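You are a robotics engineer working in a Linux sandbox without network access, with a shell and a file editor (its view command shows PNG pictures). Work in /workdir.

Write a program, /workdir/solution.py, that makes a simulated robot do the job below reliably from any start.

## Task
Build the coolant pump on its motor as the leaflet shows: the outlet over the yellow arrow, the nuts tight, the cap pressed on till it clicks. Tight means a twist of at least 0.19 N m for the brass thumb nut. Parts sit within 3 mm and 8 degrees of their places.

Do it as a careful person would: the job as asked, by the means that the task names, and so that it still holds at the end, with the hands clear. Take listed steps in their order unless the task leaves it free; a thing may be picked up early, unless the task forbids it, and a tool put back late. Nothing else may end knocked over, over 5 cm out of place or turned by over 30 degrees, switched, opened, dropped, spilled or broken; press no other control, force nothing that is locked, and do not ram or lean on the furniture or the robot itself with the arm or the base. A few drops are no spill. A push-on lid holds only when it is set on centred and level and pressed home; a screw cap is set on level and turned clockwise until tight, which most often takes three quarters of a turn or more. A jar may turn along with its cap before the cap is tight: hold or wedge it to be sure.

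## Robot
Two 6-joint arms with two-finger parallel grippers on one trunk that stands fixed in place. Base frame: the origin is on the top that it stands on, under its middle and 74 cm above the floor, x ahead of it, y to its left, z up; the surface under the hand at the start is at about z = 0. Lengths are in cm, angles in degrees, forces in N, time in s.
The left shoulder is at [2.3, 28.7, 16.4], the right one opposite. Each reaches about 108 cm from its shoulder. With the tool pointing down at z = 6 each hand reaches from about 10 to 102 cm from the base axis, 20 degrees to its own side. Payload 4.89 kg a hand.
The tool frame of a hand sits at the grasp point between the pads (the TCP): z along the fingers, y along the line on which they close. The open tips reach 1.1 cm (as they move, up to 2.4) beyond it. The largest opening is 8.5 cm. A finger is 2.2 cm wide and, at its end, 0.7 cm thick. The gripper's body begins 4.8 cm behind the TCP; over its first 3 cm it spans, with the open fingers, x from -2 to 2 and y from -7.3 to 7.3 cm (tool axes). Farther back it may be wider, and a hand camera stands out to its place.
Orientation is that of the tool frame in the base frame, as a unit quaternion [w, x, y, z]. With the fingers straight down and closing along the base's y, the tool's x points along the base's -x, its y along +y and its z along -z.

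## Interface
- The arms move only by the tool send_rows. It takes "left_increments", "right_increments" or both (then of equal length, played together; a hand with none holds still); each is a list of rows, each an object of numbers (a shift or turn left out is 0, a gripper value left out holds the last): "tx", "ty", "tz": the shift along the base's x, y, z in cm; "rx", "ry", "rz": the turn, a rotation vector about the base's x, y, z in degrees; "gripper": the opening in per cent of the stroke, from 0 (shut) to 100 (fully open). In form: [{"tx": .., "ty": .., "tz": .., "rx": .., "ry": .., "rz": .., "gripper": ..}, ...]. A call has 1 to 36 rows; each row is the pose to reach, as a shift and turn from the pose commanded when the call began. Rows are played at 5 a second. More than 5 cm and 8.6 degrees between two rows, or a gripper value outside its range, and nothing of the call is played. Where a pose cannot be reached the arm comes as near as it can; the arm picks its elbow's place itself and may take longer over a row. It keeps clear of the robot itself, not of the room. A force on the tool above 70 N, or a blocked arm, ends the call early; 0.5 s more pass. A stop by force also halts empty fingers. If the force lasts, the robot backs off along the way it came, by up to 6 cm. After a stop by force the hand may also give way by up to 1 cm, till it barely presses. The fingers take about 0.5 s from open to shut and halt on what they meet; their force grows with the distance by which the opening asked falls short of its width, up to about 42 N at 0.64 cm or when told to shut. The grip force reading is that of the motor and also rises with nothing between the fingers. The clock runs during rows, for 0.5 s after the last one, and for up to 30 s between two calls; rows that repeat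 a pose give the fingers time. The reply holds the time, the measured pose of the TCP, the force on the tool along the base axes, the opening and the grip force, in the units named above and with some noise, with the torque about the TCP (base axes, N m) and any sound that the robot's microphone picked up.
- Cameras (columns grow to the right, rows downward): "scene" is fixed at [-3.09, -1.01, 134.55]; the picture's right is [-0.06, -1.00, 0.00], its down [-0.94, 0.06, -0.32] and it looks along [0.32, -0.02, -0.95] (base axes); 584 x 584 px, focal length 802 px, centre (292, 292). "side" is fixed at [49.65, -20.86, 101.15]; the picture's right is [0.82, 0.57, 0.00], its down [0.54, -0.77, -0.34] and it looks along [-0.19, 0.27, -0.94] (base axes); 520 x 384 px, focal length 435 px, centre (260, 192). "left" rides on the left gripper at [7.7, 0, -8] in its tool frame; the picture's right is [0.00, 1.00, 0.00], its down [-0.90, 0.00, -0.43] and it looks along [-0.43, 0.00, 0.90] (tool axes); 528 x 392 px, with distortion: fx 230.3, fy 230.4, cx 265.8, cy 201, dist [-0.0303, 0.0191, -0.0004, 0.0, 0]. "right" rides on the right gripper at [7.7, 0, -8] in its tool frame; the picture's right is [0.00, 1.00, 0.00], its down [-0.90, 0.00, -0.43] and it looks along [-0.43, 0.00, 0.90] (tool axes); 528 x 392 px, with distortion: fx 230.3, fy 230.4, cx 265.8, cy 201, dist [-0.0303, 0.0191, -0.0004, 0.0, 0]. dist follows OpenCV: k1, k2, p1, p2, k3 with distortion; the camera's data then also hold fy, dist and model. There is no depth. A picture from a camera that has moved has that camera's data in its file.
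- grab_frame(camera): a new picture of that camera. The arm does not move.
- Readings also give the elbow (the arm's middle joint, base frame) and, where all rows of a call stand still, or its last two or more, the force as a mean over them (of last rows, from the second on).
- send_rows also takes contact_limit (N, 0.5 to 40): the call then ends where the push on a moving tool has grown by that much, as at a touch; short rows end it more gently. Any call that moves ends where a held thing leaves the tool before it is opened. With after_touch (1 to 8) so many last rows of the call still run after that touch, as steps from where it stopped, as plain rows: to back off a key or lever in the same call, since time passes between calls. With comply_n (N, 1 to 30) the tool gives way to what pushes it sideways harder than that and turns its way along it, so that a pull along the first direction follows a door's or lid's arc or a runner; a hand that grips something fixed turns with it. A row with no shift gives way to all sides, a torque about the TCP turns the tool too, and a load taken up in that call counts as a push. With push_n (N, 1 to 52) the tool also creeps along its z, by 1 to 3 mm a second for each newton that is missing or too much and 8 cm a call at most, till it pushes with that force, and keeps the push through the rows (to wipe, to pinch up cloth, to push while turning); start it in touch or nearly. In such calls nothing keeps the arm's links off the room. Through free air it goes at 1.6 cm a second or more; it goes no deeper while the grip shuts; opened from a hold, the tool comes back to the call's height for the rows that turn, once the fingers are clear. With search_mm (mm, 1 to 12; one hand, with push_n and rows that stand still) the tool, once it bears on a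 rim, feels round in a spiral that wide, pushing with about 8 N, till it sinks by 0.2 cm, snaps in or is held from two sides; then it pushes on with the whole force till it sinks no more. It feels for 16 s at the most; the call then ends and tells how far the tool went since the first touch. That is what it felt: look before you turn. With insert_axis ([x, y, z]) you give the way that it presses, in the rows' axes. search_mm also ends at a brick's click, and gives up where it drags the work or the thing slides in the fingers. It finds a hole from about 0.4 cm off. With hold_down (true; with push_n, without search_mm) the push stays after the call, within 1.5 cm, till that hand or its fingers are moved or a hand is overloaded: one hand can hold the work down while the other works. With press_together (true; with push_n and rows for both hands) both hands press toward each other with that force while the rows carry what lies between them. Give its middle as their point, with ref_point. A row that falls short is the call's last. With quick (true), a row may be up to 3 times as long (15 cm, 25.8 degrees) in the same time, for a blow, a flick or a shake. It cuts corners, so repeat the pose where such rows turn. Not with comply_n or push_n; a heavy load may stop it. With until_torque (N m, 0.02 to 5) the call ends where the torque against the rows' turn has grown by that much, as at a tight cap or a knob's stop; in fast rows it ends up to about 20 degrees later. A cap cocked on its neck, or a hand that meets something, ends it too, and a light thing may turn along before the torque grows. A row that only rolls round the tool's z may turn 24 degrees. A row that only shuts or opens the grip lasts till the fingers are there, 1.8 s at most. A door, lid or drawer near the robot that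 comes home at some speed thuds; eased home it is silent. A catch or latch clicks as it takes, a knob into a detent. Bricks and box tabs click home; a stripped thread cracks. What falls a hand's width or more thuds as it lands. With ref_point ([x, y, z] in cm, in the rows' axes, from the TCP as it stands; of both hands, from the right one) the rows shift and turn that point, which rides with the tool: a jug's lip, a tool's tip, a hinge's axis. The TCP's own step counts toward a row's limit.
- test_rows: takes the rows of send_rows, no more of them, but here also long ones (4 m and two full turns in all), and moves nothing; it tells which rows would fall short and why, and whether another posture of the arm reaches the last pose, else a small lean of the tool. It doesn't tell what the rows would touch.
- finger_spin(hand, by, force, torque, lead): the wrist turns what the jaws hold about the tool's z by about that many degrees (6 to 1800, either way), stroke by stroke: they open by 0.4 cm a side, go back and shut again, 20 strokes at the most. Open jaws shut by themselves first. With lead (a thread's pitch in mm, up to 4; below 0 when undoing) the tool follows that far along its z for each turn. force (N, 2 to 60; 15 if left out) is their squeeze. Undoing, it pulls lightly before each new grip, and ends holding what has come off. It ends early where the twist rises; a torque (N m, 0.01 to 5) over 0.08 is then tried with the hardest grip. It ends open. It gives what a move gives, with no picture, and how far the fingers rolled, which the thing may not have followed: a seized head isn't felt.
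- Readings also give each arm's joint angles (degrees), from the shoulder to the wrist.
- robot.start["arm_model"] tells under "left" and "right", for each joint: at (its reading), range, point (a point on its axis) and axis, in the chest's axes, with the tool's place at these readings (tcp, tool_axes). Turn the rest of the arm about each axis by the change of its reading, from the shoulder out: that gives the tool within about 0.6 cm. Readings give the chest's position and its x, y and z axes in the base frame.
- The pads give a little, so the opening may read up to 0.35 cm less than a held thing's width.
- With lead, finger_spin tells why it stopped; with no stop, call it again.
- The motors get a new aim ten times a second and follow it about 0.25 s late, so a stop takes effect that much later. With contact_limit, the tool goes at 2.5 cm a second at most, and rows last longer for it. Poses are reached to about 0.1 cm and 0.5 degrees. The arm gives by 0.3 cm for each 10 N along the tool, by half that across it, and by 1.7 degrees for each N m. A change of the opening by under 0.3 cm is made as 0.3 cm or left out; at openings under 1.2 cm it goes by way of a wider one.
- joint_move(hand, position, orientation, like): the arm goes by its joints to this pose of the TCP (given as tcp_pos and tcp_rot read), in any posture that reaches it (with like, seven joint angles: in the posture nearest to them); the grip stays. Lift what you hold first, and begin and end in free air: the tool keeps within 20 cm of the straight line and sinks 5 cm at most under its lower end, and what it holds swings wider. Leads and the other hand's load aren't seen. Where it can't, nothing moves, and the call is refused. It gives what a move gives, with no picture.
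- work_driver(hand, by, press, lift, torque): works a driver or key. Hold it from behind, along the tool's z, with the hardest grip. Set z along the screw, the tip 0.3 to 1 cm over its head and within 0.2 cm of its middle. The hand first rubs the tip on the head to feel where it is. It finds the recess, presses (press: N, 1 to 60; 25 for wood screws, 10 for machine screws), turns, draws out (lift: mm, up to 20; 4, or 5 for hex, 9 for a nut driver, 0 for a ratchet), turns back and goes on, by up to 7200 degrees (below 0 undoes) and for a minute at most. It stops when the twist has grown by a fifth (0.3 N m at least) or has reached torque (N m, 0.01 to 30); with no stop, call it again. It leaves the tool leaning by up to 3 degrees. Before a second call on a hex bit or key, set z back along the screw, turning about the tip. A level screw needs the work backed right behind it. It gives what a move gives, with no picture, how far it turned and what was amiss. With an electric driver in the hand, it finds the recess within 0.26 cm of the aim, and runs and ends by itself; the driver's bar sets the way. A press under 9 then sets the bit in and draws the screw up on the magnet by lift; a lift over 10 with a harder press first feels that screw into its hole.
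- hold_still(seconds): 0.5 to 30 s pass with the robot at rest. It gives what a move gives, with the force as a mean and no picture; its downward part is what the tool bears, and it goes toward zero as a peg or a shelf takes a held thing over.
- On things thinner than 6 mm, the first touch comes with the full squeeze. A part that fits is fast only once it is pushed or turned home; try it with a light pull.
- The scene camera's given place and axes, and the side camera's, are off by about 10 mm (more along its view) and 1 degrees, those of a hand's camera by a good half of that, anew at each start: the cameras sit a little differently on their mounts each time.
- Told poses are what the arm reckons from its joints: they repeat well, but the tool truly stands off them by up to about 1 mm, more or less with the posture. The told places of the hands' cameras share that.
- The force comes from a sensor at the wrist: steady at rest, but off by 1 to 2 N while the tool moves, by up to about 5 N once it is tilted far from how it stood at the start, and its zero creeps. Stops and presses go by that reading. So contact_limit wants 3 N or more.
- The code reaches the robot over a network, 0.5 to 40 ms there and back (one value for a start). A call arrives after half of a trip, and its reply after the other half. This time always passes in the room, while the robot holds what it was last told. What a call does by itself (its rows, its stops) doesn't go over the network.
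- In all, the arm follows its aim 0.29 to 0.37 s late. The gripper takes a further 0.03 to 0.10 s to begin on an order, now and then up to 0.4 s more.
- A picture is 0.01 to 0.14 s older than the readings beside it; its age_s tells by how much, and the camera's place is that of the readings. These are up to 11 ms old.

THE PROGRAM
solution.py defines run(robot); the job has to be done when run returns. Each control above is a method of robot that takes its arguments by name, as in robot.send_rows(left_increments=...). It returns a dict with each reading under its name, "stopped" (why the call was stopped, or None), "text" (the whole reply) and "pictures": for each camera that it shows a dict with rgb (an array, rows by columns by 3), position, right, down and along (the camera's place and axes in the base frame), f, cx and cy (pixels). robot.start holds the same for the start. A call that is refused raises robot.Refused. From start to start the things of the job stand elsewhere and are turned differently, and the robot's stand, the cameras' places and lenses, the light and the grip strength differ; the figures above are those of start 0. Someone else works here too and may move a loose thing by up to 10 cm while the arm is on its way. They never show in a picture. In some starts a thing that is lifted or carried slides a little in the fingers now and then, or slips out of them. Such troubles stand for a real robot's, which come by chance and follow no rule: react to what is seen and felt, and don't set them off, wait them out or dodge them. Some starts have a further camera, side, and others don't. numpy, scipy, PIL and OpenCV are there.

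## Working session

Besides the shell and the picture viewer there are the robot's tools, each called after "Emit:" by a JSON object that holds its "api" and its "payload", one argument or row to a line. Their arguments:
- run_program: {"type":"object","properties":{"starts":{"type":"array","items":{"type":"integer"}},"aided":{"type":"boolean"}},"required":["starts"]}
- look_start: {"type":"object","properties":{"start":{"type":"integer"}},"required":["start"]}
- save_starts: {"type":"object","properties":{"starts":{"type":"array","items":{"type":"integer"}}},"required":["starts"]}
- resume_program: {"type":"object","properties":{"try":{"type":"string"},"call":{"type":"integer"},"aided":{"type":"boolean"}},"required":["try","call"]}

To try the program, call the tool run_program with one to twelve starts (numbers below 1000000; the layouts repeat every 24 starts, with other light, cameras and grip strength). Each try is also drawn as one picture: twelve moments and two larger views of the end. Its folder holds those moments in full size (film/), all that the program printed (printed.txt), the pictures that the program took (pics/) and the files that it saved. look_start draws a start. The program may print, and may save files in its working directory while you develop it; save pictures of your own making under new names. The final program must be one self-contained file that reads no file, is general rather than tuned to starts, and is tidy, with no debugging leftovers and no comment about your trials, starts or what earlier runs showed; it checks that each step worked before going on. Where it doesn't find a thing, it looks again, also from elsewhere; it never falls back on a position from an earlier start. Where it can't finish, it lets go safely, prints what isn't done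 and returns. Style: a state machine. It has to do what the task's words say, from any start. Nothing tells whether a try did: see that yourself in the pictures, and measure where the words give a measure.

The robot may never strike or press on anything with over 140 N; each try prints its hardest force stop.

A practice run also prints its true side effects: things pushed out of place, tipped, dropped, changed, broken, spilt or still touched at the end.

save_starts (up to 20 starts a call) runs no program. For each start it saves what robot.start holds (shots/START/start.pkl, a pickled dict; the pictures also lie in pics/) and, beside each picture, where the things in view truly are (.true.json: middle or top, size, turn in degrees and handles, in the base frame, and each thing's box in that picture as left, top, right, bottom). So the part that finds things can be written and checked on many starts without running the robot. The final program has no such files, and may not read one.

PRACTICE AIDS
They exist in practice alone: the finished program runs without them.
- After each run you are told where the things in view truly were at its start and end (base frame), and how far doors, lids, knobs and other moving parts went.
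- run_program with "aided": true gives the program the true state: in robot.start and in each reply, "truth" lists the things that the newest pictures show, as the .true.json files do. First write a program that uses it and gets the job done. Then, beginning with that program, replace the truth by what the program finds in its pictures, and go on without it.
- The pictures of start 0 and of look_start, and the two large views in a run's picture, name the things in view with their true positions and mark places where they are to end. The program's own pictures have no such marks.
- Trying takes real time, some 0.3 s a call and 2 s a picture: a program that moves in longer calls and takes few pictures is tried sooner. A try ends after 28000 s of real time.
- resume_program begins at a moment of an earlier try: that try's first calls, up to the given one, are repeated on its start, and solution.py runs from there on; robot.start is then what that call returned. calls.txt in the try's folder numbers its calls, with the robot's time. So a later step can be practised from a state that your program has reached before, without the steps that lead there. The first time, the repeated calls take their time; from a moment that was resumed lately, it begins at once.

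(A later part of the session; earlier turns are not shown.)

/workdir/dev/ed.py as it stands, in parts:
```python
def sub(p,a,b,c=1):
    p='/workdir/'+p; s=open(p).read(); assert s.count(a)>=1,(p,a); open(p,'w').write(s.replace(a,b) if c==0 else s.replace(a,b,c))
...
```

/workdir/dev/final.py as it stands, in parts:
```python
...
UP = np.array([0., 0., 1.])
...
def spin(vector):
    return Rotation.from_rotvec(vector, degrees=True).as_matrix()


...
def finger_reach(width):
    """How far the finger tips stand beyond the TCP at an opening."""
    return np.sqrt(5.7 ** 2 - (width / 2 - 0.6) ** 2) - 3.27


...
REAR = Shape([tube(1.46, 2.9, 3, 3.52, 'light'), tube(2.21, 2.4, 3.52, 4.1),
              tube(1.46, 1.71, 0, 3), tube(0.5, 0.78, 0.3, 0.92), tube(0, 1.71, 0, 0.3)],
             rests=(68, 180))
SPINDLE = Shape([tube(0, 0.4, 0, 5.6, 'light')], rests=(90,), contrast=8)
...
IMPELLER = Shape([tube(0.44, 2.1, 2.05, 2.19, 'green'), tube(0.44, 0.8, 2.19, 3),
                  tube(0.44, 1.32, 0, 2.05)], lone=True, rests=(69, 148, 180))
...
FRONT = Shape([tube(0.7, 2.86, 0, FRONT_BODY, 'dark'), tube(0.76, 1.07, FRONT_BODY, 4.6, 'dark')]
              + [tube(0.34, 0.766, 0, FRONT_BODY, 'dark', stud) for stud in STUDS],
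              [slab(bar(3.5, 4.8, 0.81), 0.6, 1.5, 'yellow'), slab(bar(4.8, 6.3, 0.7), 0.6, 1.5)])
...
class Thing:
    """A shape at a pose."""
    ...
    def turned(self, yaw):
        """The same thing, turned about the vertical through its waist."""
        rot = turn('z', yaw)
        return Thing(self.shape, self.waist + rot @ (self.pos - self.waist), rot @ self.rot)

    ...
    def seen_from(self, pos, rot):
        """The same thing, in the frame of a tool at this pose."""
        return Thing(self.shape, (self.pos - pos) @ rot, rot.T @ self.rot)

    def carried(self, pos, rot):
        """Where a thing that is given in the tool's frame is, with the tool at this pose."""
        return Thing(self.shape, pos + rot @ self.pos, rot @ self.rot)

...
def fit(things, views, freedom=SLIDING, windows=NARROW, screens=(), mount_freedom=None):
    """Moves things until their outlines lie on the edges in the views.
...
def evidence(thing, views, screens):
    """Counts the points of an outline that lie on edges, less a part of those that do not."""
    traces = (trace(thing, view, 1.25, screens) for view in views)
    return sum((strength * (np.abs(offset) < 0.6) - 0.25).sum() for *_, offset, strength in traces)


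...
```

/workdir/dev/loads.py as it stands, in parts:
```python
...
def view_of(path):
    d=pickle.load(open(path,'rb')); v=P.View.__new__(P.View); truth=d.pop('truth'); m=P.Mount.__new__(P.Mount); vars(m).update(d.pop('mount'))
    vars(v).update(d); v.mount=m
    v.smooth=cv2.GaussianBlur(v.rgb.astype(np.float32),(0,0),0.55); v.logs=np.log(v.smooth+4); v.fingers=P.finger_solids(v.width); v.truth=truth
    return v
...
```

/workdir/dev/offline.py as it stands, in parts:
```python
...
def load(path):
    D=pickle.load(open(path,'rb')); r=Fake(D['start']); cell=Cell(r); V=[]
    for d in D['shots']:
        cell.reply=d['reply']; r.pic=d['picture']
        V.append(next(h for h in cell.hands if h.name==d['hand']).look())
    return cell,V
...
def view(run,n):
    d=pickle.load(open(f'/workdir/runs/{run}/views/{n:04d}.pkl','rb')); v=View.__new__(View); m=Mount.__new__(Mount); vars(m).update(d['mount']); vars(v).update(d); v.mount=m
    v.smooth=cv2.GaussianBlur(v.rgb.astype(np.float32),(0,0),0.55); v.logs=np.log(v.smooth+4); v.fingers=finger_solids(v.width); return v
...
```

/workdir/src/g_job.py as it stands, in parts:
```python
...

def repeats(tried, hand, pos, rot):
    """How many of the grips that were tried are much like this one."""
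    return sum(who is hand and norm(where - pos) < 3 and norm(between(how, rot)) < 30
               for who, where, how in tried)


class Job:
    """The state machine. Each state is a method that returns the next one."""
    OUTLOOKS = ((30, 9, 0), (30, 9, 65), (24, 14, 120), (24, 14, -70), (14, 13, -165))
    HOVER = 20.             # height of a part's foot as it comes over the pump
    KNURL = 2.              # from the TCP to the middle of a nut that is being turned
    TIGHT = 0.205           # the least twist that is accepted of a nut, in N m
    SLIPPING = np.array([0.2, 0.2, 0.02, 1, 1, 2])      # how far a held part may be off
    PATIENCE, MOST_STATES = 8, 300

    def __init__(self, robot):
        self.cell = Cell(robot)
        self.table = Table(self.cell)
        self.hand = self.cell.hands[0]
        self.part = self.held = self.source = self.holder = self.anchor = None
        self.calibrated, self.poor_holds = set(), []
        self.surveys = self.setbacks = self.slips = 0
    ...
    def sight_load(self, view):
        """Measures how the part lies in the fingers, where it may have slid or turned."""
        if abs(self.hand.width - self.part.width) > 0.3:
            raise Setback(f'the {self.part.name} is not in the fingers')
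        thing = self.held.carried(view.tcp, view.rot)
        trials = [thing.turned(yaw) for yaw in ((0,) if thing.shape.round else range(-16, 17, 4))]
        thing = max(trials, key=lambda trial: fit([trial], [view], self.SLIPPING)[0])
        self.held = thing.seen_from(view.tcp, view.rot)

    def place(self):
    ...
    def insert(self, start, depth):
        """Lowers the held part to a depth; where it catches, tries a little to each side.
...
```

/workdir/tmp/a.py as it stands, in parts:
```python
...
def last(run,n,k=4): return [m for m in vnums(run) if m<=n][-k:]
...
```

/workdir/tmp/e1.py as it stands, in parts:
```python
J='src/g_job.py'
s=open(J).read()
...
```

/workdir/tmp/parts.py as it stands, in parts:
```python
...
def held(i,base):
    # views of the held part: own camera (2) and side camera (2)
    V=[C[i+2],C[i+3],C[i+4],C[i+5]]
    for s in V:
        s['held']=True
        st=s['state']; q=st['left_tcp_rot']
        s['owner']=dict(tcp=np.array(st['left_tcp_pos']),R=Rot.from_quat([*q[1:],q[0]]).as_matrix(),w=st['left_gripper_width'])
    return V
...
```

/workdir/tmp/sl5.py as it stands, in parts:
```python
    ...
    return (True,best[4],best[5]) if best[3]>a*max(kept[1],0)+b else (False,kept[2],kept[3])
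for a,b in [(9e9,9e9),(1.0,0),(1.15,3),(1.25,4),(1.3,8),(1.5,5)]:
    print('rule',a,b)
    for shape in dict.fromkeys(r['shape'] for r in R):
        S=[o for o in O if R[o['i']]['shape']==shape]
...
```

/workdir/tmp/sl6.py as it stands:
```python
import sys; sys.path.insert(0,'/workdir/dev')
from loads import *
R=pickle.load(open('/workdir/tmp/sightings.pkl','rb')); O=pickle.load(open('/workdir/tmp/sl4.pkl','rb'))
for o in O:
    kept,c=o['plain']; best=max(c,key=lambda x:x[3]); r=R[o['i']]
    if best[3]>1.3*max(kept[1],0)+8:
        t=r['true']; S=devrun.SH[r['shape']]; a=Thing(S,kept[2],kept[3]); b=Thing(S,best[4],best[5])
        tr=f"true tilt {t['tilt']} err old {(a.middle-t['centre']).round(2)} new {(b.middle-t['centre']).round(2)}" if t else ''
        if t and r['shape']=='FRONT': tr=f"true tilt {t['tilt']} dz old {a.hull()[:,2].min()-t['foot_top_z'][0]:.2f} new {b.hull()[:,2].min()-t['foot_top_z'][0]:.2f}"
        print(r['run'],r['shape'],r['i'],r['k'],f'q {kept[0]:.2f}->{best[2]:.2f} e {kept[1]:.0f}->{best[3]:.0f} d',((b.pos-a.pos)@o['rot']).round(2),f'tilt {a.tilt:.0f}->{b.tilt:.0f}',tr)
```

```bash
cd /workdir; python3 - <<'EOF'
import sys; sys.path.insert(0,'dev')
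from ed import *
sub('src/g_job.py','''        thing = self.held.carried(view.tcp, view.rot)
        trials = [thing.turned(yaw) for yaw in ((0,) if thing.shape.round else range(-16, 17, 4))]
        thing = max(trials, key=lambda trial: fit([trial], [view], self.SLIPPING)[0])
        self.held = thing.seen_from(view.tcp, view.rot)
''','''        last = self.held.carried(view.tcp, view.rot)
        trials = [last.turned(yaw) for yaw in ((0,) if last.shape.round else range(-16, 17, 4))]
        thing = max(trials, key=lambda trial: fit([trial], [view], self.SLIPPING)[0])
        if thing.shape in self.TALL:
            slid = max(slides(last, view), key=lambda trial: evidence(trial, [view], ()), default=thing)
            if evidence(slid, [view], ()) > 1.3 * max(evidence(thing, [view], ()), 0) + 8:
                thing = slid
        self.held = thing.seen_from(view.tcp, view.rot)
''')
sub('src/g_job.py','''def repeats(tried''','''def slides(thing, view):
    """Yields poses, fitted to a view, to which a held thing may have sunk and tipped."""
    pivot = view.tcp + (finger_reach(view.width) - 0.5) * view.rot[:, 2]
    for aside, down, tip in itertools.product((-0.3, 0, 0.3), (0, 0.3, 0.6, 0.9), (-6, 0, 6)):
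        rot = spin(tip * view.rot[:, 1])
        slid = thing.carried(pivot - rot @ pivot + aside * view.rot[:, 0] - down * UP, rot)
        fit([slid], [view], np.array([0.15, 0.15, 0.15, 3, 3, 2]))
        if slid.pos[2] < thing.pos[2] + 0.05:
            yield slid


def repeats(tried''')
sub('src/g_job.py','''    PATIENCE, MOST_STATES''','''    TALL = (REAR, SPINDLE, IMPELLER, FRONT)     # parts whose sinking in the fingers can be seen
    PATIENCE, MOST_STATES''')
EOF
sh dev/build.sh; grep -n "^class Shape" -B2 -A8 dev/final.py
cat > tmp/sl9.py <<'EOF'
import os; os.environ['OMP_NUM_THREADS']='1'; os.environ['OPENBLAS_NUM_THREADS']='1'
import sys; sys.path.insert(0,'/workdir/dev')
from loads import *
from multiprocessing import Pool
cv2.setNumThreads(1)
R=pickle.load(open('/workdir/tmp/sightings.pkl','rb'))
def slid(thing,v,dz,th,dx=0):
    pivot=v.tcp+(finger_reach(v.width)-0.5)*v.rot[:,2]; r=spin(th*v.rot[:,1])
    return Thing(thing.shape,pivot+r@(thing.pos-pivot)-dz*UP+dx*v.rot[:,0],r@thing.rot)
def both(thing,v):
    trials=[thing.turned(y) for y in ((0,) if thing.shape.round else range(-16,17,4))]
    q=[fit([t],[v],Job.SLIPPING)[0] for t in trials]; k=int(np.argmax(q)); kept=trials[k]
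    c=[(0,0,0,evidence(t,[v],()),t.pos,t.rot) for t in slides(thing,v)]
    return (q[k],evidence(kept,[v],()),kept.pos,kept.rot),c or [(0,0,0,-99,kept.pos,kept.rot)]
def one(a):
    i,r=a; rng=np.random.default_rng(i); v=view_of(r['path']); S=devrun.SH[r['shape']]
    prior=Thing(S,*r['prior']).carried(v.tcp,v.rot); post=Thing(S,*r['post']).carried(v.tcp,v.rot)
    out=dict(i=i,true=(post.pos,post.rot),rot=v.rot,plain=both(prior,v))
    dz=rng.uniform(0.1,0.8); th=rng.normal()*5; dx=rng.normal()*0.12
    out['syn']=(dz,th,dx); out['slid']=both(slid(post,v,-dz,-th,-dx),v)
    return out
if __name__=='__main__':
    t=time.time()
    with Pool(2) as p: O=p.map(one,[(i,r) for i,r in enumerate(R) if r['shape'] in('REAR','SPINDLE','IMPELLER','FRONT')],10)
    pickle.dump(O,open('/workdir/tmp/sl4.pkl','wb')); print(time.time()-t)
EOF
timeout 575 python3 tmp/sl9.py
```

```text
748-
749-
750:class Shape:
751-    """Upright tubes and slabs, with the origin at the foot.
752-
753-    The first tube is the main one. rests are the tilts at which it can lie after a fall, and
754-    contrast is the step in colour from which one of its edges counts in full.
755-    """
756-
757-    def __init__(self, tubes, slabs=(), lone=False, rests=(), contrast=16):
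758-        self.tubes, self.slabs, self.lone, self.rests = list(tubes), list(slabs), lone, (0, *rests)
```

```bash
cd /workdir; sed -i 's/timeout 575//' tmp/sl9.py; (python3 tmp/sl9.py > tmp/sl9.out 2>&1; python3 tmp/sl5.py >> tmp/sl9.out; python3 tmp/sl6.py >> tmp/sl9.out); cat tmp/sl9.out
```

```text
Still running in the background as job /tmp/bash_jobs.1000/2966893b9747 (pid 14361).
```

```bash
cd /workdir; cat tmp/sl9.out | head -60 | cut -c1-220
```

```text
697.156112909317
rule 9000000000.0 9000000000.0
  REAR      n162 plain: taken   0 xy>.1   0 z>.15   0 tilt>3   0 | slid: taken 0.00 xy med 0.23 >.15 0.65 z med 0.47 tilt med 3.1
  SPINDLE   n161 plain: taken   0 xy>.1   0 z>.15   0 tilt>3   0 | slid: taken 0.00 xy med 0.27 >.15 0.68 z med 0.52 tilt med 3.2
029_start4 IMPELLER 0 163 q 0.34->0.00 e 14->45 d [-0.14 -0.02  0.19] tilt 1->1 true tilt 1 err old [ 0.13 -0.07  0.26] new [ 0.03 -0.06  0.07]
029_start4 IMPELLER 1 166 q 0.37->0.00 e 17->45 d [-0.2  -0.02  0.23] tilt 0->1 true tilt 1 err old [0.1  0.02 0.23] new [-0.03 -0.08  0.  ]
029_start4 IMPELLER 2 169 q 0.41->0.00 e 23->39 d [-0.18 -0.02  0.2 ] tilt 0->1 true tilt 1 err old [0.1  0.04 0.19] new [-0.01 -0.06 -0.01]
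036_start81 IMPELLER 1 175 q 0.18->0.00 e -14->47 d [-0.23  0.07  0.08] tilt 0->4 true tilt 5 err old [-0.16  0.33  0.06] new [-0.1   0.02 -0.08]
036_start81 IMPELLER 2 178 q 0.22->0.00 e -2->41 d [-0.15  0.09  0.04] tilt 0->5 true tilt 5 err old [-0.18  0.28  0.14] new [-0.09  0.01  0.06]
041_start6 IMPELLER 1 242 q 0.55->0.00 e 49->75 d [ 0.11 -0.01  0.09] tilt 1->4 true tilt 0 err old [-0.09  0.05  0.05] new [-0.06  0.04  0.04]
```

```bash
cd /workdir; sed -i "s/for shape in dict.fromkeys(r\['shape'\] for r in R):/for shape in dict.fromkeys(R[o['i']]['shape'] for o in O):/; s/\[(9e9,9e9),(1.0,0),(1.15,3),(1.25,4),(1.3,8),(1.5,5)\]/[(9e9,9e9),(1.25,4),(1.3,6),(1.3,8)]/" tmp/sl5.py; python3 tmp/sl5.py; ls runs/041_start6/ck runs/037_start74/ck | head -70 | tr '\n' ' '; cat runs/041_start6/solution.py
```

```text
rule 9000000000.0 9000000000.0
  REAR      n162 plain: taken   0 xy>.1   0 z>.15   0 tilt>3   0 | slid: taken 0.00 xy med 0.23 >.15 0.65 z med 0.47 tilt med 3.1
  SPINDLE   n161 plain: taken   0 xy>.1   0 z>.15   0 tilt>3   0 | slid: taken 0.00 xy med 0.27 >.15 0.68 z med 0.52 tilt med 3.2
  IMPELLER  n158 plain: taken   0 xy>.1   0 z>.15   0 tilt>3   0 | slid: taken 0.00 xy med 0.19 >.15 0.66 z med 0.44 tilt med 3.5
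  FRONT     n160 plain: taken   0 xy>.1   0 z>.15   0 tilt>3   0 | slid: taken 0.00 xy med 0.11 >.15 0.37 z med 0.47 tilt med 2.1
rule 1.25 4
  REAR      n162 plain: taken   1 xy>.1   0 z>.15   0 tilt>3   0 | slid: taken 0.99 xy med 0.05 >.15 0.10 z med 0.05 tilt med 0.4
  SPINDLE   n161 plain: taken  17 xy>.1  14 z>.15  13 tilt>3  12 | slid: taken 0.67 xy med 0.17 >.15 0.55 z med 0.29 tilt med 2.2
  IMPELLER  n158 plain: taken   7 xy>.1   7 z>.15   4 tilt>3   3 | slid: taken 0.99 xy med 0.04 >.15 0.07 z med 0.05 tilt med 0.3
  FRONT     n160 plain: taken   2 xy>.1   0 z>.15   0 tilt>3   0 | slid: taken 0.89 xy med 0.02 >.15 0.00 z med 0.06 tilt med 0.4
rule 1.3 6
  REAR      n162 plain: taken   1 xy>.1   0 z>.15   0 tilt>3   0 | slid: taken 0.99 xy med 0.05 >.15 0.10 z med 0.05 tilt med 0.4
  SPINDLE   n161 plain: taken   4 xy>.1   4 z>.15   3 tilt>3   2 | slid: taken 0.53 xy med 0.18 >.15 0.60 z med 0.33 tilt med 2.5
  IMPELLER  n158 plain: taken   6 xy>.1   6 z>.15   3 tilt>3   3 | slid: taken 0.97 xy med 0.04 >.15 0.09 z med 0.05 tilt med 0.3
  FRONT     n160 plain: taken   0 xy>.1   0 z>.15   0 tilt>3   0 | slid: taken 0.88 xy med 0.02 >.15 0.00 z med 0.06 tilt med 0.4
rule 1.3 8
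  REAR      n162 plain: taken   0 xy>.1   0 z>.15   0 tilt>3   0 | slid: taken 0.99 xy med 0.05 >.15 0.10 z med 0.05 tilt med 0.4
  SPINDLE   n161 plain: taken   0 xy>.1   0 z>.15   0 tilt>3   0 | slid: taken 0.34 xy med 0.18 >.15 0.59 z med 0.35 tilt med 2.8
  IMPELLER  n158 plain: taken   6 xy>.1   6 z>.15   3 tilt>3   3 | slid: taken 0.95 xy med 0.05 >.15 0.10 z med 0.05 tilt med 0.3
  FRONT     n160 plain: taken   0 xy>.1   0 z>.15   0 tilt>3   0 | slid: taken 0.88 xy med 0.02 >.15 0.00 z med 0.06 tilt med 0.4
runs/037_start74/ck: 0000_survey.pkl 0044_choose.pkl 0044_pick.pkl 0073_place.pkl 0086_check.pkl 0087_choose.pkl 0087_pick.pkl 0095_place.pkl 0108_check.pkl 0109_choose.pkl 0109_pick.pkl 0117_place.pkl 0133_check.pkl 0134_choose.pkl 0134_pick.pkl 0142_place.pkl 0157_check.pkl 0158_choose.pkl 0158_pick.pkl 0166_place.pkl 0181_check.pkl 0182_choose.pkl 0182_pick.pkl 0193_place.pkl 0208_check.pkl 0209_choose.pkl 0209_pick.pkl 0217_place.pkl 0232_check.pkl 0233_choose.pkl 0233_pick.pkl 0242_place.pkl 0258_check.pkl 0259_choose.pkl 0259_pick.pkl 0267_place.pkl 0280_check.pkl 0281_choose.pkl 0281_pick.pkl 0289_place.pkl 0304_check.pkl 0305_choose.pkl 0305_run_down.pkl 0420_choose.pkl 0420_tighten.pkl 0444_choose.pkl 0444_tighten.pkl 0462_choose.pkl 0462_tighten.pkl 0500_choose.pkl 0500_tighten.pkl 0513_choose.pkl 0513_tighten.pkl 0545_choose.pkl 0545_pick.pkl 0575_place.pkl 0588_check.pkl 0589_choose.pkl 0589_pick.pkl 0597_place.pkl 0613_check.pkl 0614_choose.pkl 0614_press_cap.pkl 0625_choose.pkl 0625_finish.pkl  runs/041_start6/ck: 0000_survey.pkl 0044_choose.pkl import sys; sys.path.insert(0,'/workdir/dev')
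import devrun, pump as P, numpy as np
def run(robot):
    g0=P.Job.grips
    want=24 if robot.start['left_tcp_pos'][0]*100%2<1 else 36
    print('pitch',want)
    def grips(self,part):
        all_=list(g0(self,part))
        if part.tried or part.shape is P.SEAL and want>24: return all_
        return [g for g in all_ if abs(180-P.slant(g[1][1])-want)<3]
    P.Job.grips=grips
    devrun.STOP=lambda job,name: name=='press_cap'
    devrun.run(robot)
```

```bash
cd /workdir; python3 - <<'EOF'
import sys; sys.path.insert(0,'dev')
from ed import *
sub('src/g_job.py',"    TALL = (REAR, SPINDLE, IMPELLER, FRONT)     # parts whose sinking in the fingers can be seen\n","    LARGE = (REAR, IMPELLER, FRONT)     # large enough to show how far they have sunk in the fingers\n")
sub('src/g_job.py',"self.TALL","self.LARGE")
EOF
sh dev/build.sh
cat > solution.py <<'EOF'
import sys; sys.path.insert(0,'/workdir/dev')
import devrun, pump as P, numpy as np
def run(robot):
    t0=P.Job.take
    rng=np.random.default_rng(int(robot.start['left_tcp_pos'][0]*100))
    DZ={P.REAR:.2,P.IMPELLER:.3,P.FRONT:.65,P.SPINDLE:.45,P.NUT:.25,P.STRAINER:.25,P.CAP:.3}
    def take(self,hand,width,pos,rot):
        part=self.part
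        if part.tried or part.shape not in DZ or part.name in('thumb nut 2',): return t0(self,hand,width,pos,rot)
        th=rng.choice([-1,1])*rng.uniform(3,8); dz=DZ[part.shape]
        pivot=pos+(P.finger_reach(width)-0.5)*rot[:,2]; r=P.spin(th*rot[:,1])
        pos2,rot2=pivot+r@(pos-pivot)+dz*P.UP,r@rot
        print('forced',part.name,round(th,1),dz)
        t0(self,hand,width,pos2,rot2)
        self.held=self.held.carried(pos2,rot2).seen_from(pos,rot)
        self.source=(self.source[0]+pos-pos2,rot)
    P.Job.take=take
    devrun.run(robot)
EOF
```

```text
(no output)
```

Emit:
{"api": "run_program", "payload": {
  "starts": [0,1,2,5],
  "aided": true
}}

```text
start 0: the program ran to its end; ended at 1867 s after 1505 calls; force stops 0; side effects: none; picture: runs/049_start0/film.png
truly, at the start (base frame, cm): pump motor middle [44.3, -22.5, 8.9], turned -116.0 degrees; white rear casing middle [36.2, -8.8, 2.1], turned -138.0 degrees; ceramic spindle middle [30.8, 26.5, 3.4], turned -68.0 degrees; carbon thrust ring middle [30.6, 21.6, 1.7], turned -68.0 degrees; carbon thrust ring middle [34.5, 23.2, 1.7], turned -68.0 degrees; green impeller middle [27.5, -1.5, 1.5], turned 87.0 degrees; red casing seal middle [34.9, 16.3, 1.6], turned -68.0 degrees; black front casing middle [20.2, -16.2, 2.3], turned -163.0 degrees; brass inlet strainer middle [23.0, 5.8, 1.1], turned -51.0 degrees; brass thumb nut middle [44.5, -6.0, 0.8], turned -74.0 degrees; brass thumb nut middle [31.7, -21.7, 0.8], turned 28.0 degrees; brass thumb nut middle [21.8, -29.4, 0.8], turned -66.0 degrees; orange inlet cap middle [44.9, 0.2, 0.9], turned -149.0 degrees; pump leaflet middle [67.5, 0.9, 13.3], turned -97.0 degrees; pump parts board middle [32.3, 22.8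, 1.1], turned -68.0 degrees
truly, at the end (base frame, cm): pump motor middle [39.1, -26.9, 8.9], turned -97.0 degrees; white rear casing middle [38.6, -27.4, 11.5], turned -124.0 degrees; ceramic spindle middle [38.6, -27.4, 12.7], turned -12.0 degrees; carbon thrust ring middle [38.6, -27.4, 14.4], turned 176.0 degrees; carbon thrust ring middle [38.6, -27.3, 10.9], turned -42.0 degrees; green impeller middle [38.6, -27.4, 12.7], turned 138.0 degrees; red casing seal middle [38.5, -27.3, 13.3], turned -96.0 degrees; black front casing middle [39.6, -28.2, 15.8], turned -96.0 degrees; brass inlet strainer middle [38.5, -27.4, 17.7], turned 110.0 degrees; brass thumb nut middle [43.0, -27.9, 16.8], turned -129.0 degrees; brass thumb nut middle [35.9, -31.0, 16.8], turned -15.0 degrees; brass thumb nut middle [36.8, -23.3, 16.8], turned -33.0 degrees; orange inlet cap middle [38.5, -27.4, 18.2], turned -139.0 degrees
forced rear casing 5.6 0.2
Setback: the rear casing is not where it was.
forced spindle 5.8 0.45
Setback: the spindle does not go in.
Setback: the spindle does not go in.
Setback: the spindle does not go in.
forced impeller -8.0 0.3
forced front casing -3.3 0.65
forced thumb nut 1 4.8 0.25
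forced thumb nut 3 -3.0 0.25
Setback: the thumb nut 3 does not go in.
Setback: the thumb nut 3 does not go in.
Setback: stopped in row 2 (left hand): the held thing left the tool; the commanded pose is now the measured one.
forced strainer -5.9 0.25
forced cap -6.7 0.3
Setback: the cap does not go in.
Setback: the cap does not go in.
Setback: the cap does not go in.
The pump is built.

start 1: the program ran to its end; ended at 1826 s after 1355 calls; force stops 0; side effects: none; picture: runs/049_start1/film.png
truly, at the start (base frame, cm): pump motor middle [23.5, 12.5, 8.9], turned -93.0 degrees; white rear casing middle [22.5, 31.5, 2.1], turned 32.0 degrees; ceramic spindle middle [40.9, 38.3, 3.4], turned -87.0 degrees; carbon thrust ring middle [39.1, 33.7, 1.7], turned -87.0 degrees; carbon thrust ring middle [43.3, 33.9, 1.7], turned -87.0 degrees; green impeller middle [20.4, 45.6, 1.5], turned 177.0 degrees; red casing seal middle [41.4, 27.3, 1.6], turned -87.0 degrees; black front casing middle [23.2, -17.9, 2.3], turned 113.0 degrees; brass inlet strainer middle [51.4, 22.5, 1.1], turned 172.0 degrees; brass thumb nut middle [31.7, 20.2, 0.8], turned 177.0 degrees; brass thumb nut middle [40.8, -20.6, 0.8], turned -53.0 degrees; brass thumb nut middle [24.2, 1.1, 0.8], turned 121.0 degrees; orange inlet cap middle [39.7, 2.0, 0.9], turned 56.0 degrees; pump leaflet middle [69.6, 7.0, 13.3], turned -94.0 degrees; pump parts board middle [41.1, 34.3, 1.1], turned -87.0 degrees
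truly, at the end (base frame, cm): pump motor middle [24.4, 12.2, 8.9], turned -88.0 degrees; white rear casing middle [24.0, 11.6, 11.5], turned -21.0 degrees; green impeller middle [24.0, 11.6, 12.7], turned 91.0 degrees; red casing seal middle [24.0, 11.6, 13.3], turned -70.0 degrees; black front casing middle [25.1, 11.0, 15.8], turned -88.0 degrees; brass inlet strainer middle [23.9, 11.6, 17.7], turned 101.0 degrees; brass thumb nut middle [21.8, 7.6, 16.8], turned -140.0 degrees; brass thumb nut middle [28.4, 11.7, 16.8], turned -74.0 degrees; brass thumb nut middle [21.5, 15.4, 16.8], turned 127.0 degrees; orange inlet cap middle [23.9, 11.6, 18.2], turned -32.0 degrees; pump parts board middle [41.1, 34.3, 1.1], turned -87.0 degrees
forced rear casing -3.9 0.2
Setback: the rear casing is not gripped as planned.
Setback: not found: rear casing.
forced spindle -5.8 0.45
Setback: the spindle does not go in.
Setback: the spindle does not go in.
Setback: the spindle does not go in.
forced impeller -4.0 0.3
forced front casing -3.6 0.65
Setback: stopped in row 7 (right hand): the held thing left the tool; the commanded pose is now the measured one.
forced thumb nut 1 5.2 0.25
forced thumb nut 3 -3.4 0.25
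Setback: the thumb nut 3 does not go in.
Setback: stopped in row 5 (right hand): the held thing left the tool; the commanded pose is now the measured one.
Setback: the thumb nut 3 is not on the pump.
Setback: the pump is not where it was.
forced strainer -6.6 0.25
forced cap -5.0 0.3
The pump is built.

start 2: the program ran to its end; ended at 1215 s after 1101 calls; force stops 0; side effects: none; picture: runs/049_start2/film.png
truly, at the start (base frame, cm): pump motor middle [18.7, 8.9, 8.9], turned -19.0 degrees; white rear casing middle [23.1, 39.5, 2.1], turned 3.0 degrees; ceramic spindle middle [33.0, 30.5, 3.4], turned -91.0 degrees; carbon thrust ring middle [30.9, 26.0, 1.7], turned -91.0 degrees; carbon thrust ring middle [35.1, 26.0, 1.7], turned -91.0 degrees; green impeller middle [23.2, 29.4, 1.5], turned -63.0 degrees; red casing seal middle [32.9, 19.5, 1.6], turned -91.0 degrees; black front casing middle [37.6, -14.3, 2.3], turned 79.0 degrees; brass inlet strainer middle [45.5, 23.6, 1.1], turned -72.0 degrees; brass thumb nut middle [45.6, -29.9, 0.8], turned 76.0 degrees; brass thumb nut middle [14.3, -16.2, 0.8], turned 161.0 degrees; brass thumb nut middle [32.2, 4.4, 0.8], turned -179.0 degrees; orange inlet cap middle [19.9, -23.8, 0.9], turned -117.0 degrees; pump leaflet middle [61.6, 6.4, 13.3], turned -87.0 degrees; pump parts board middle [32.9, 26.5, 1.1], turned -91.0 degrees
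truly, at the end (base frame, cm): pump motor middle [18.7, 8.9, 8.9], turned -19.0 degrees; white rear casing middle [19.1, 8.2, 11.6], turned -58.0 degrees; carbon thrust ring middle [17.6, 7.7, 15.3], turned -54.0 degrees; carbon thrust ring middle [18.5, 7.5, 11.5], turned -40.0 degrees; green impeller middle [19.2, 8.4, 13.7], turned -121.0 degrees; red casing seal middle [19.0, 24.1, 0.2], turned -89.0 degrees; black front casing middle [37.6, -14.3, 2.3], turned 79.0 degrees; brass inlet strainer middle [45.5, 23.6, 1.1], turned -72.0 degrees; brass thumb nut middle [45.6, -29.9, 0.8], turned 76.0 degrees; brass thumb nut middle [14.3, -16.2, 0.8], turned 161.0 degrees; brass thumb nut middle [32.2, 4.4, 0.8], turned -179.0 degrees; orange inlet cap middle [19.9, -23.8, 0.9], turned -117.0 degrees; pump parts board middle [32.9, 26.5, 1.1], turned -91.0 degrees
forced rear casing -4.4 0.2
Setback: the rear casing is not gripped as planned.
Setback: the rear casing is not made out.
Setback: the rear casing is not made out.
forced spindle -4.7 0.45
forced impeller -5.4 0.3
Setback: the upper thrust ring does not go in.
Setback: the upper thrust ring does not go in.
Setback: the upper thrust ring does not go in.
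Setback: stopped in row 1 (right hand): the held thing left the tool; the commanded pose is now the measured one.
Setback: the seal met something over the pump.
Setback: the seal met something over the pump.
Setback: the seal met something over the pump.
Setback: the seal met something over the pump.
Setback: the seal met something over the pump.
Setback: the seal met something over the pump.
Setback: the seal met something over the pump.
Setback: the seal met something over the pump.
Setback: the seal met something over the pump.
Not done: the seal is not fitted.
Not done: the front casing is not fitted.
Not done: the thumb nut 1 is not fitted.
Not done: the thumb nut 2 is not fitted.
Not done: the thumb nut 3 is not fitted.
Not done: the strainer is not fitted.
Not done: the cap is not fitted.

start 5: the program ran to its end; ended at 1550 s after 1140 calls; force stops 0; side effects: none; picture: runs/049_start5/film.png
truly, at the start (base frame, cm): pump motor middle [18.6, -0.3, 8.9], turned 49.0 degrees; white rear casing middle [42.9, -13.4, 2.1], turned 122.0 degrees; ceramic spindle middle [33.0, 19.4, 3.4], turned -82.0 degrees; carbon thrust ring middle [31.7, 14.7, 1.7], turned -82.0 degrees; carbon thrust ring middle [35.8, 15.2, 1.7], turned -82.0 degrees; green impeller middle [43.9, 38.0, 1.5], turned -178.0 degrees; red casing seal middle [34.5, 8.5, 1.6], turned -82.0 degrees; black front casing middle [16.6, -17.2, 2.3], turned 91.0 degrees; brass inlet strainer middle [52.8, 25.4, 1.1], turned -39.0 degrees; brass thumb nut middle [34.9, -4.6, 0.8], turned -79.0 degrees; brass thumb nut middle [28.6, -39.2, 0.8], turned 4.0 degrees; brass thumb nut middle [41.8, 0.8, 0.8], turned -174.0 degrees; orange inlet cap middle [43.2, -24.2,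 0.9], turned -29.0 degrees; pump leaflet middle [62.7, -2.8, 13.3], turned -92.0 degrees; pump parts board middle [33.6, 15.4, 1.1], turned -82.0 degrees
truly, at the end (base frame, cm): pump motor middle [17.2, 0.7, 8.9], turned 43.0 degrees; white rear casing middle [18.0, 0.8, 11.5], turned 123.0 degrees; ceramic spindle middle [18.1, 0.8, 12.7], turned -115.0 degrees; carbon thrust ring middle [18.1, 0.9, 14.4], turned -104.0 degrees; carbon thrust ring middle [18.1, 0.9, 10.9], turned -25.0 degrees; green impeller middle [18.1, 0.9, 12.7], turned -163.0 degrees; red casing seal middle [18.1, 0.8, 13.3], turned -73.0 degrees; black front casing middle [17.7, 2.0, 15.8], turned 43.0 degrees; brass inlet strainer middle [18.1, 0.8, 17.7], turned 0.0 degrees; brass thumb nut middle [22.4, 1.8, 16.8], turned -108.0 degrees; brass thumb nut middle [16.7, -3.6, 16.8], turned 2.0 degrees; brass thumb nut middle [14.9, 4.0, 16.8], turned 151.0 degrees; orange inlet cap middle [18.0, 0.8, 18.2], turned 15.0 degrees; pump parts board middle [33.6, 15.4, 1.1], turned -82.0 degrees
forced rear casing 6.0 0.2
forced spindle -4.0 0.45
Setback: the spindle does not go in.
Setback: the spindle does not go in.
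Setback: the spindle does not go in.
forced impeller 3.4 0.3
forced front casing -5.5 0.65
forced thumb nut 1 -6.0 0.25
Setback: stopped in row 1 (right hand): the held thing left the tool; the commanded pose is now the measured one.
forced thumb nut 3 -3.4 0.25
forced strainer 6.8 0.25
forced cap -7.7 0.3
The pump is built.
```

```bash
cd /workdir; cp tmp/final_044.py solution.py; grep -n "fit PUMP\|STATE\|SETBACK" runs/049_start0/log.txt | awk '/STATE|SETBACK/{print substr($0,1,110); next} {k=$(NF-7)" "$(NF-6)" "$(NF-2); split(k,a," "); if ((a[1]-x)^2+(a[2]-y)^2>0.1) {print "      motor",k; x=a[1]; y=a[2]}}' | grep -v "choose" | head -120
```

```text
1:   0    0.0 STATE survey  left real 0
      motor 43.52 -22.84 -86
80:  44   39.5 STATE pick rear casing right real 95
114:  68   88.4 SETBACK the rear casing is not where it was | true 35.60 -6.20 z[0.0, 4.1] yaw -137 tilt 0
115:  68   88.4 STATE recover rear casing right real 158
116:  68   88.4 STATE search rear casing right real 158
138:  83   99.7 STATE examine rear casing right real 182
149:  94  114.7 STATE pick rear casing right real 204
161: 102  127.7 STATE place rear casing right real 223
294: 117  149.8 STATE check rear casing right real 269
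302: 118  149.8 STATE pick spindle right real 270
314: 126  161.5 STATE place spindle right real 288
413: 218  275.2 SETBACK the spindle does not go in | true 43.90 -23.10 z[14.1, 19.7] yaw -176 tilt 6
414: 218  275.2 STATE recover spindle right real 532
416: 219  276.3 STATE search spindle right real 534
429: 230  284.2 STATE place spindle right real 550
531: 322  399.6 SETBACK the spindle does not go in | true 43.80 -23.00 z[14.1, 19.7] yaw -175 tilt 4
532: 322  399.6 STATE recover spindle right real 814
534: 323  400.6 STATE search spindle right real 816
550: 338  412.8 STATE place spindle right real 841
653: 434  534.8 SETBACK the spindle does not go in | true 43.60 -22.80 z[14.2, 19.8] yaw 126 tilt 0
654: 434  534.8 STATE recover spindle right real 1112
656: 435  535.9 STATE set_down spindle right real 1114
664: 442  547.1 STATE examine spindle right real 1133
678: 457  560.1 STATE pick spindle right real 1153
696: 468  572.4 STATE place spindle right real 1172
716: 481  589.5 STATE check spindle right real 1206
723: 482  589.5 STATE pick lower thrust ring right real 1207
735: 490  601.8 STATE place lower thrust ring right real 1225
760: 505  618.1 STATE check lower thrust ring right real 1256
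768: 506  618.1 STATE pick impeller right real 1257
779: 514  632.1 STATE place impeller right real 1282
909: 529  650.4 STATE check impeller right real 1328
917: 530  650.4 STATE pick upper thrust ring right real 1329
930: 538  662.8 STATE place upper thrust ring right real 1348
959: 554  682.2 STATE check upper thrust ring right real 1389
966: 555  682.2 STATE pick seal right real 1390
979: 564  694.8 STATE place seal right real 1410
1004: 579  711.4 STATE check seal right real 1471
1015: 580  711.4 STATE pick front casing right real 1472
1027: 588  722.5 STATE place front casing right real 1491
1180: 602  743.9 STATE check front casing right real 1554
1190: 603  743.9 STATE pick thumb nut 1 right real 1557
1203: 614  759.1 STATE place thumb nut 1 right real 1582
1233: 631  777.0 STATE check thumb nut 1 right real 1631
1240: 632  777.0 STATE pick thumb nut 2 right real 1633
1279: 658  812.8 STATE place thumb nut 2 left real 1688
1305: 673  828.5 STATE check thumb nut 2 left real 1731
1312: 674  828.5 STATE pick thumb nut 3 left real 1732
1323: 683  841.6 STATE place thumb nut 3 left real 1752
1423: 770  927.4 SETBACK the thumb nut 3 does not go in | true 39.90 -25.40 z[18.3, 19.9] yaw 32 tilt 3
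1424: 770  927.4 STATE recover thumb nut 3 left real 2101
1426: 771  928.5 STATE search thumb nut 3 left real 2103
1441: 786  940.0 STATE place thumb nut 3 left real 2128
1525: 857 1006.8 SETBACK the thumb nut 3 does not go in | true 39.60 -25.50 z[18.3, 19.9] yaw -30 tilt 1
1526: 857 1006.8 STATE recover thumb nut 3 left real 2486
1528: 858 1007.9 STATE search thumb nut 3 left real 2499
1531: 860 1008.7 SETBACK stopped in row 2 (left hand): the held thing left the tool; the commanded pose is now
1532: 860 1008.7 STATE recover thumb nut 3 left real 2513
1534: 861 1009.8 STATE check thumb nut 3 left real 2525
      motor 38.50 -27.40 -65
1544: 862 1009.8 STATE run_down strainer left real 2528
1736: 974 1269.0 STATE tighten strainer left real 3429
1766: 996 1305.0 STATE tighten strainer left real 3593
1790:1016 1332.2 STATE tighten strainer left real 3799
1828:1047 1383.0 STATE tighten strainer right real 4041
1843:1058 1394.8 STATE tighten strainer right real 4116
1878:1090 1446.9 STATE pick strainer right real 4358
1891:1101 1463.0 STATE place strainer right real 4380
1914:1117 1480.2 STATE check strainer right real 4417
1921:1118 1480.2 STATE pick cap right real 4418
1931:1126 1492.3 STATE place cap right real 4437
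2031:1219 1589.3 SETBACK the cap does not go in | true 38.70 -27.30 z[19.2, 21.4] yaw -126 tilt 7
2032:1219 1589.3 STATE recover cap right real 4862
2034:1220 1590.2 STATE search cap right real 4863
2048:1235 1602.8 STATE place cap right real 4889
2150:1330 1694.1 SETBACK the cap does not go in | true 38.80 -27.40 z[19.2, 21.5] yaw 174 tilt 12
2151:1330 1694.1 STATE recover cap right real 5283
2153:1331 1695.0 STATE search cap right real 5284
2167:1346 1707.2 STATE place cap right real 5308
2276:1445 1803.7 SETBACK the cap does not go in | true 38.90 -27.50 z[19.2, 21.9] yaw 175 tilt 21
2277:1445 1803.7 STATE recover cap right real 5745
2279:1446 1804.6 STATE set_down cap right real 5746
2286:1452 1813.1 STATE examine cap right real 5757
2301:1468 1827.2 STATE pick cap right real 5777
2311:1476 1839.2 STATE place cap right real 5794
2333:1491 1852.6 STATE check cap right real 5823
2340:1492 1852.6 STATE press_cap cap right real 5824
2355:1504 1865.8 STATE finish cap right real 5867
```

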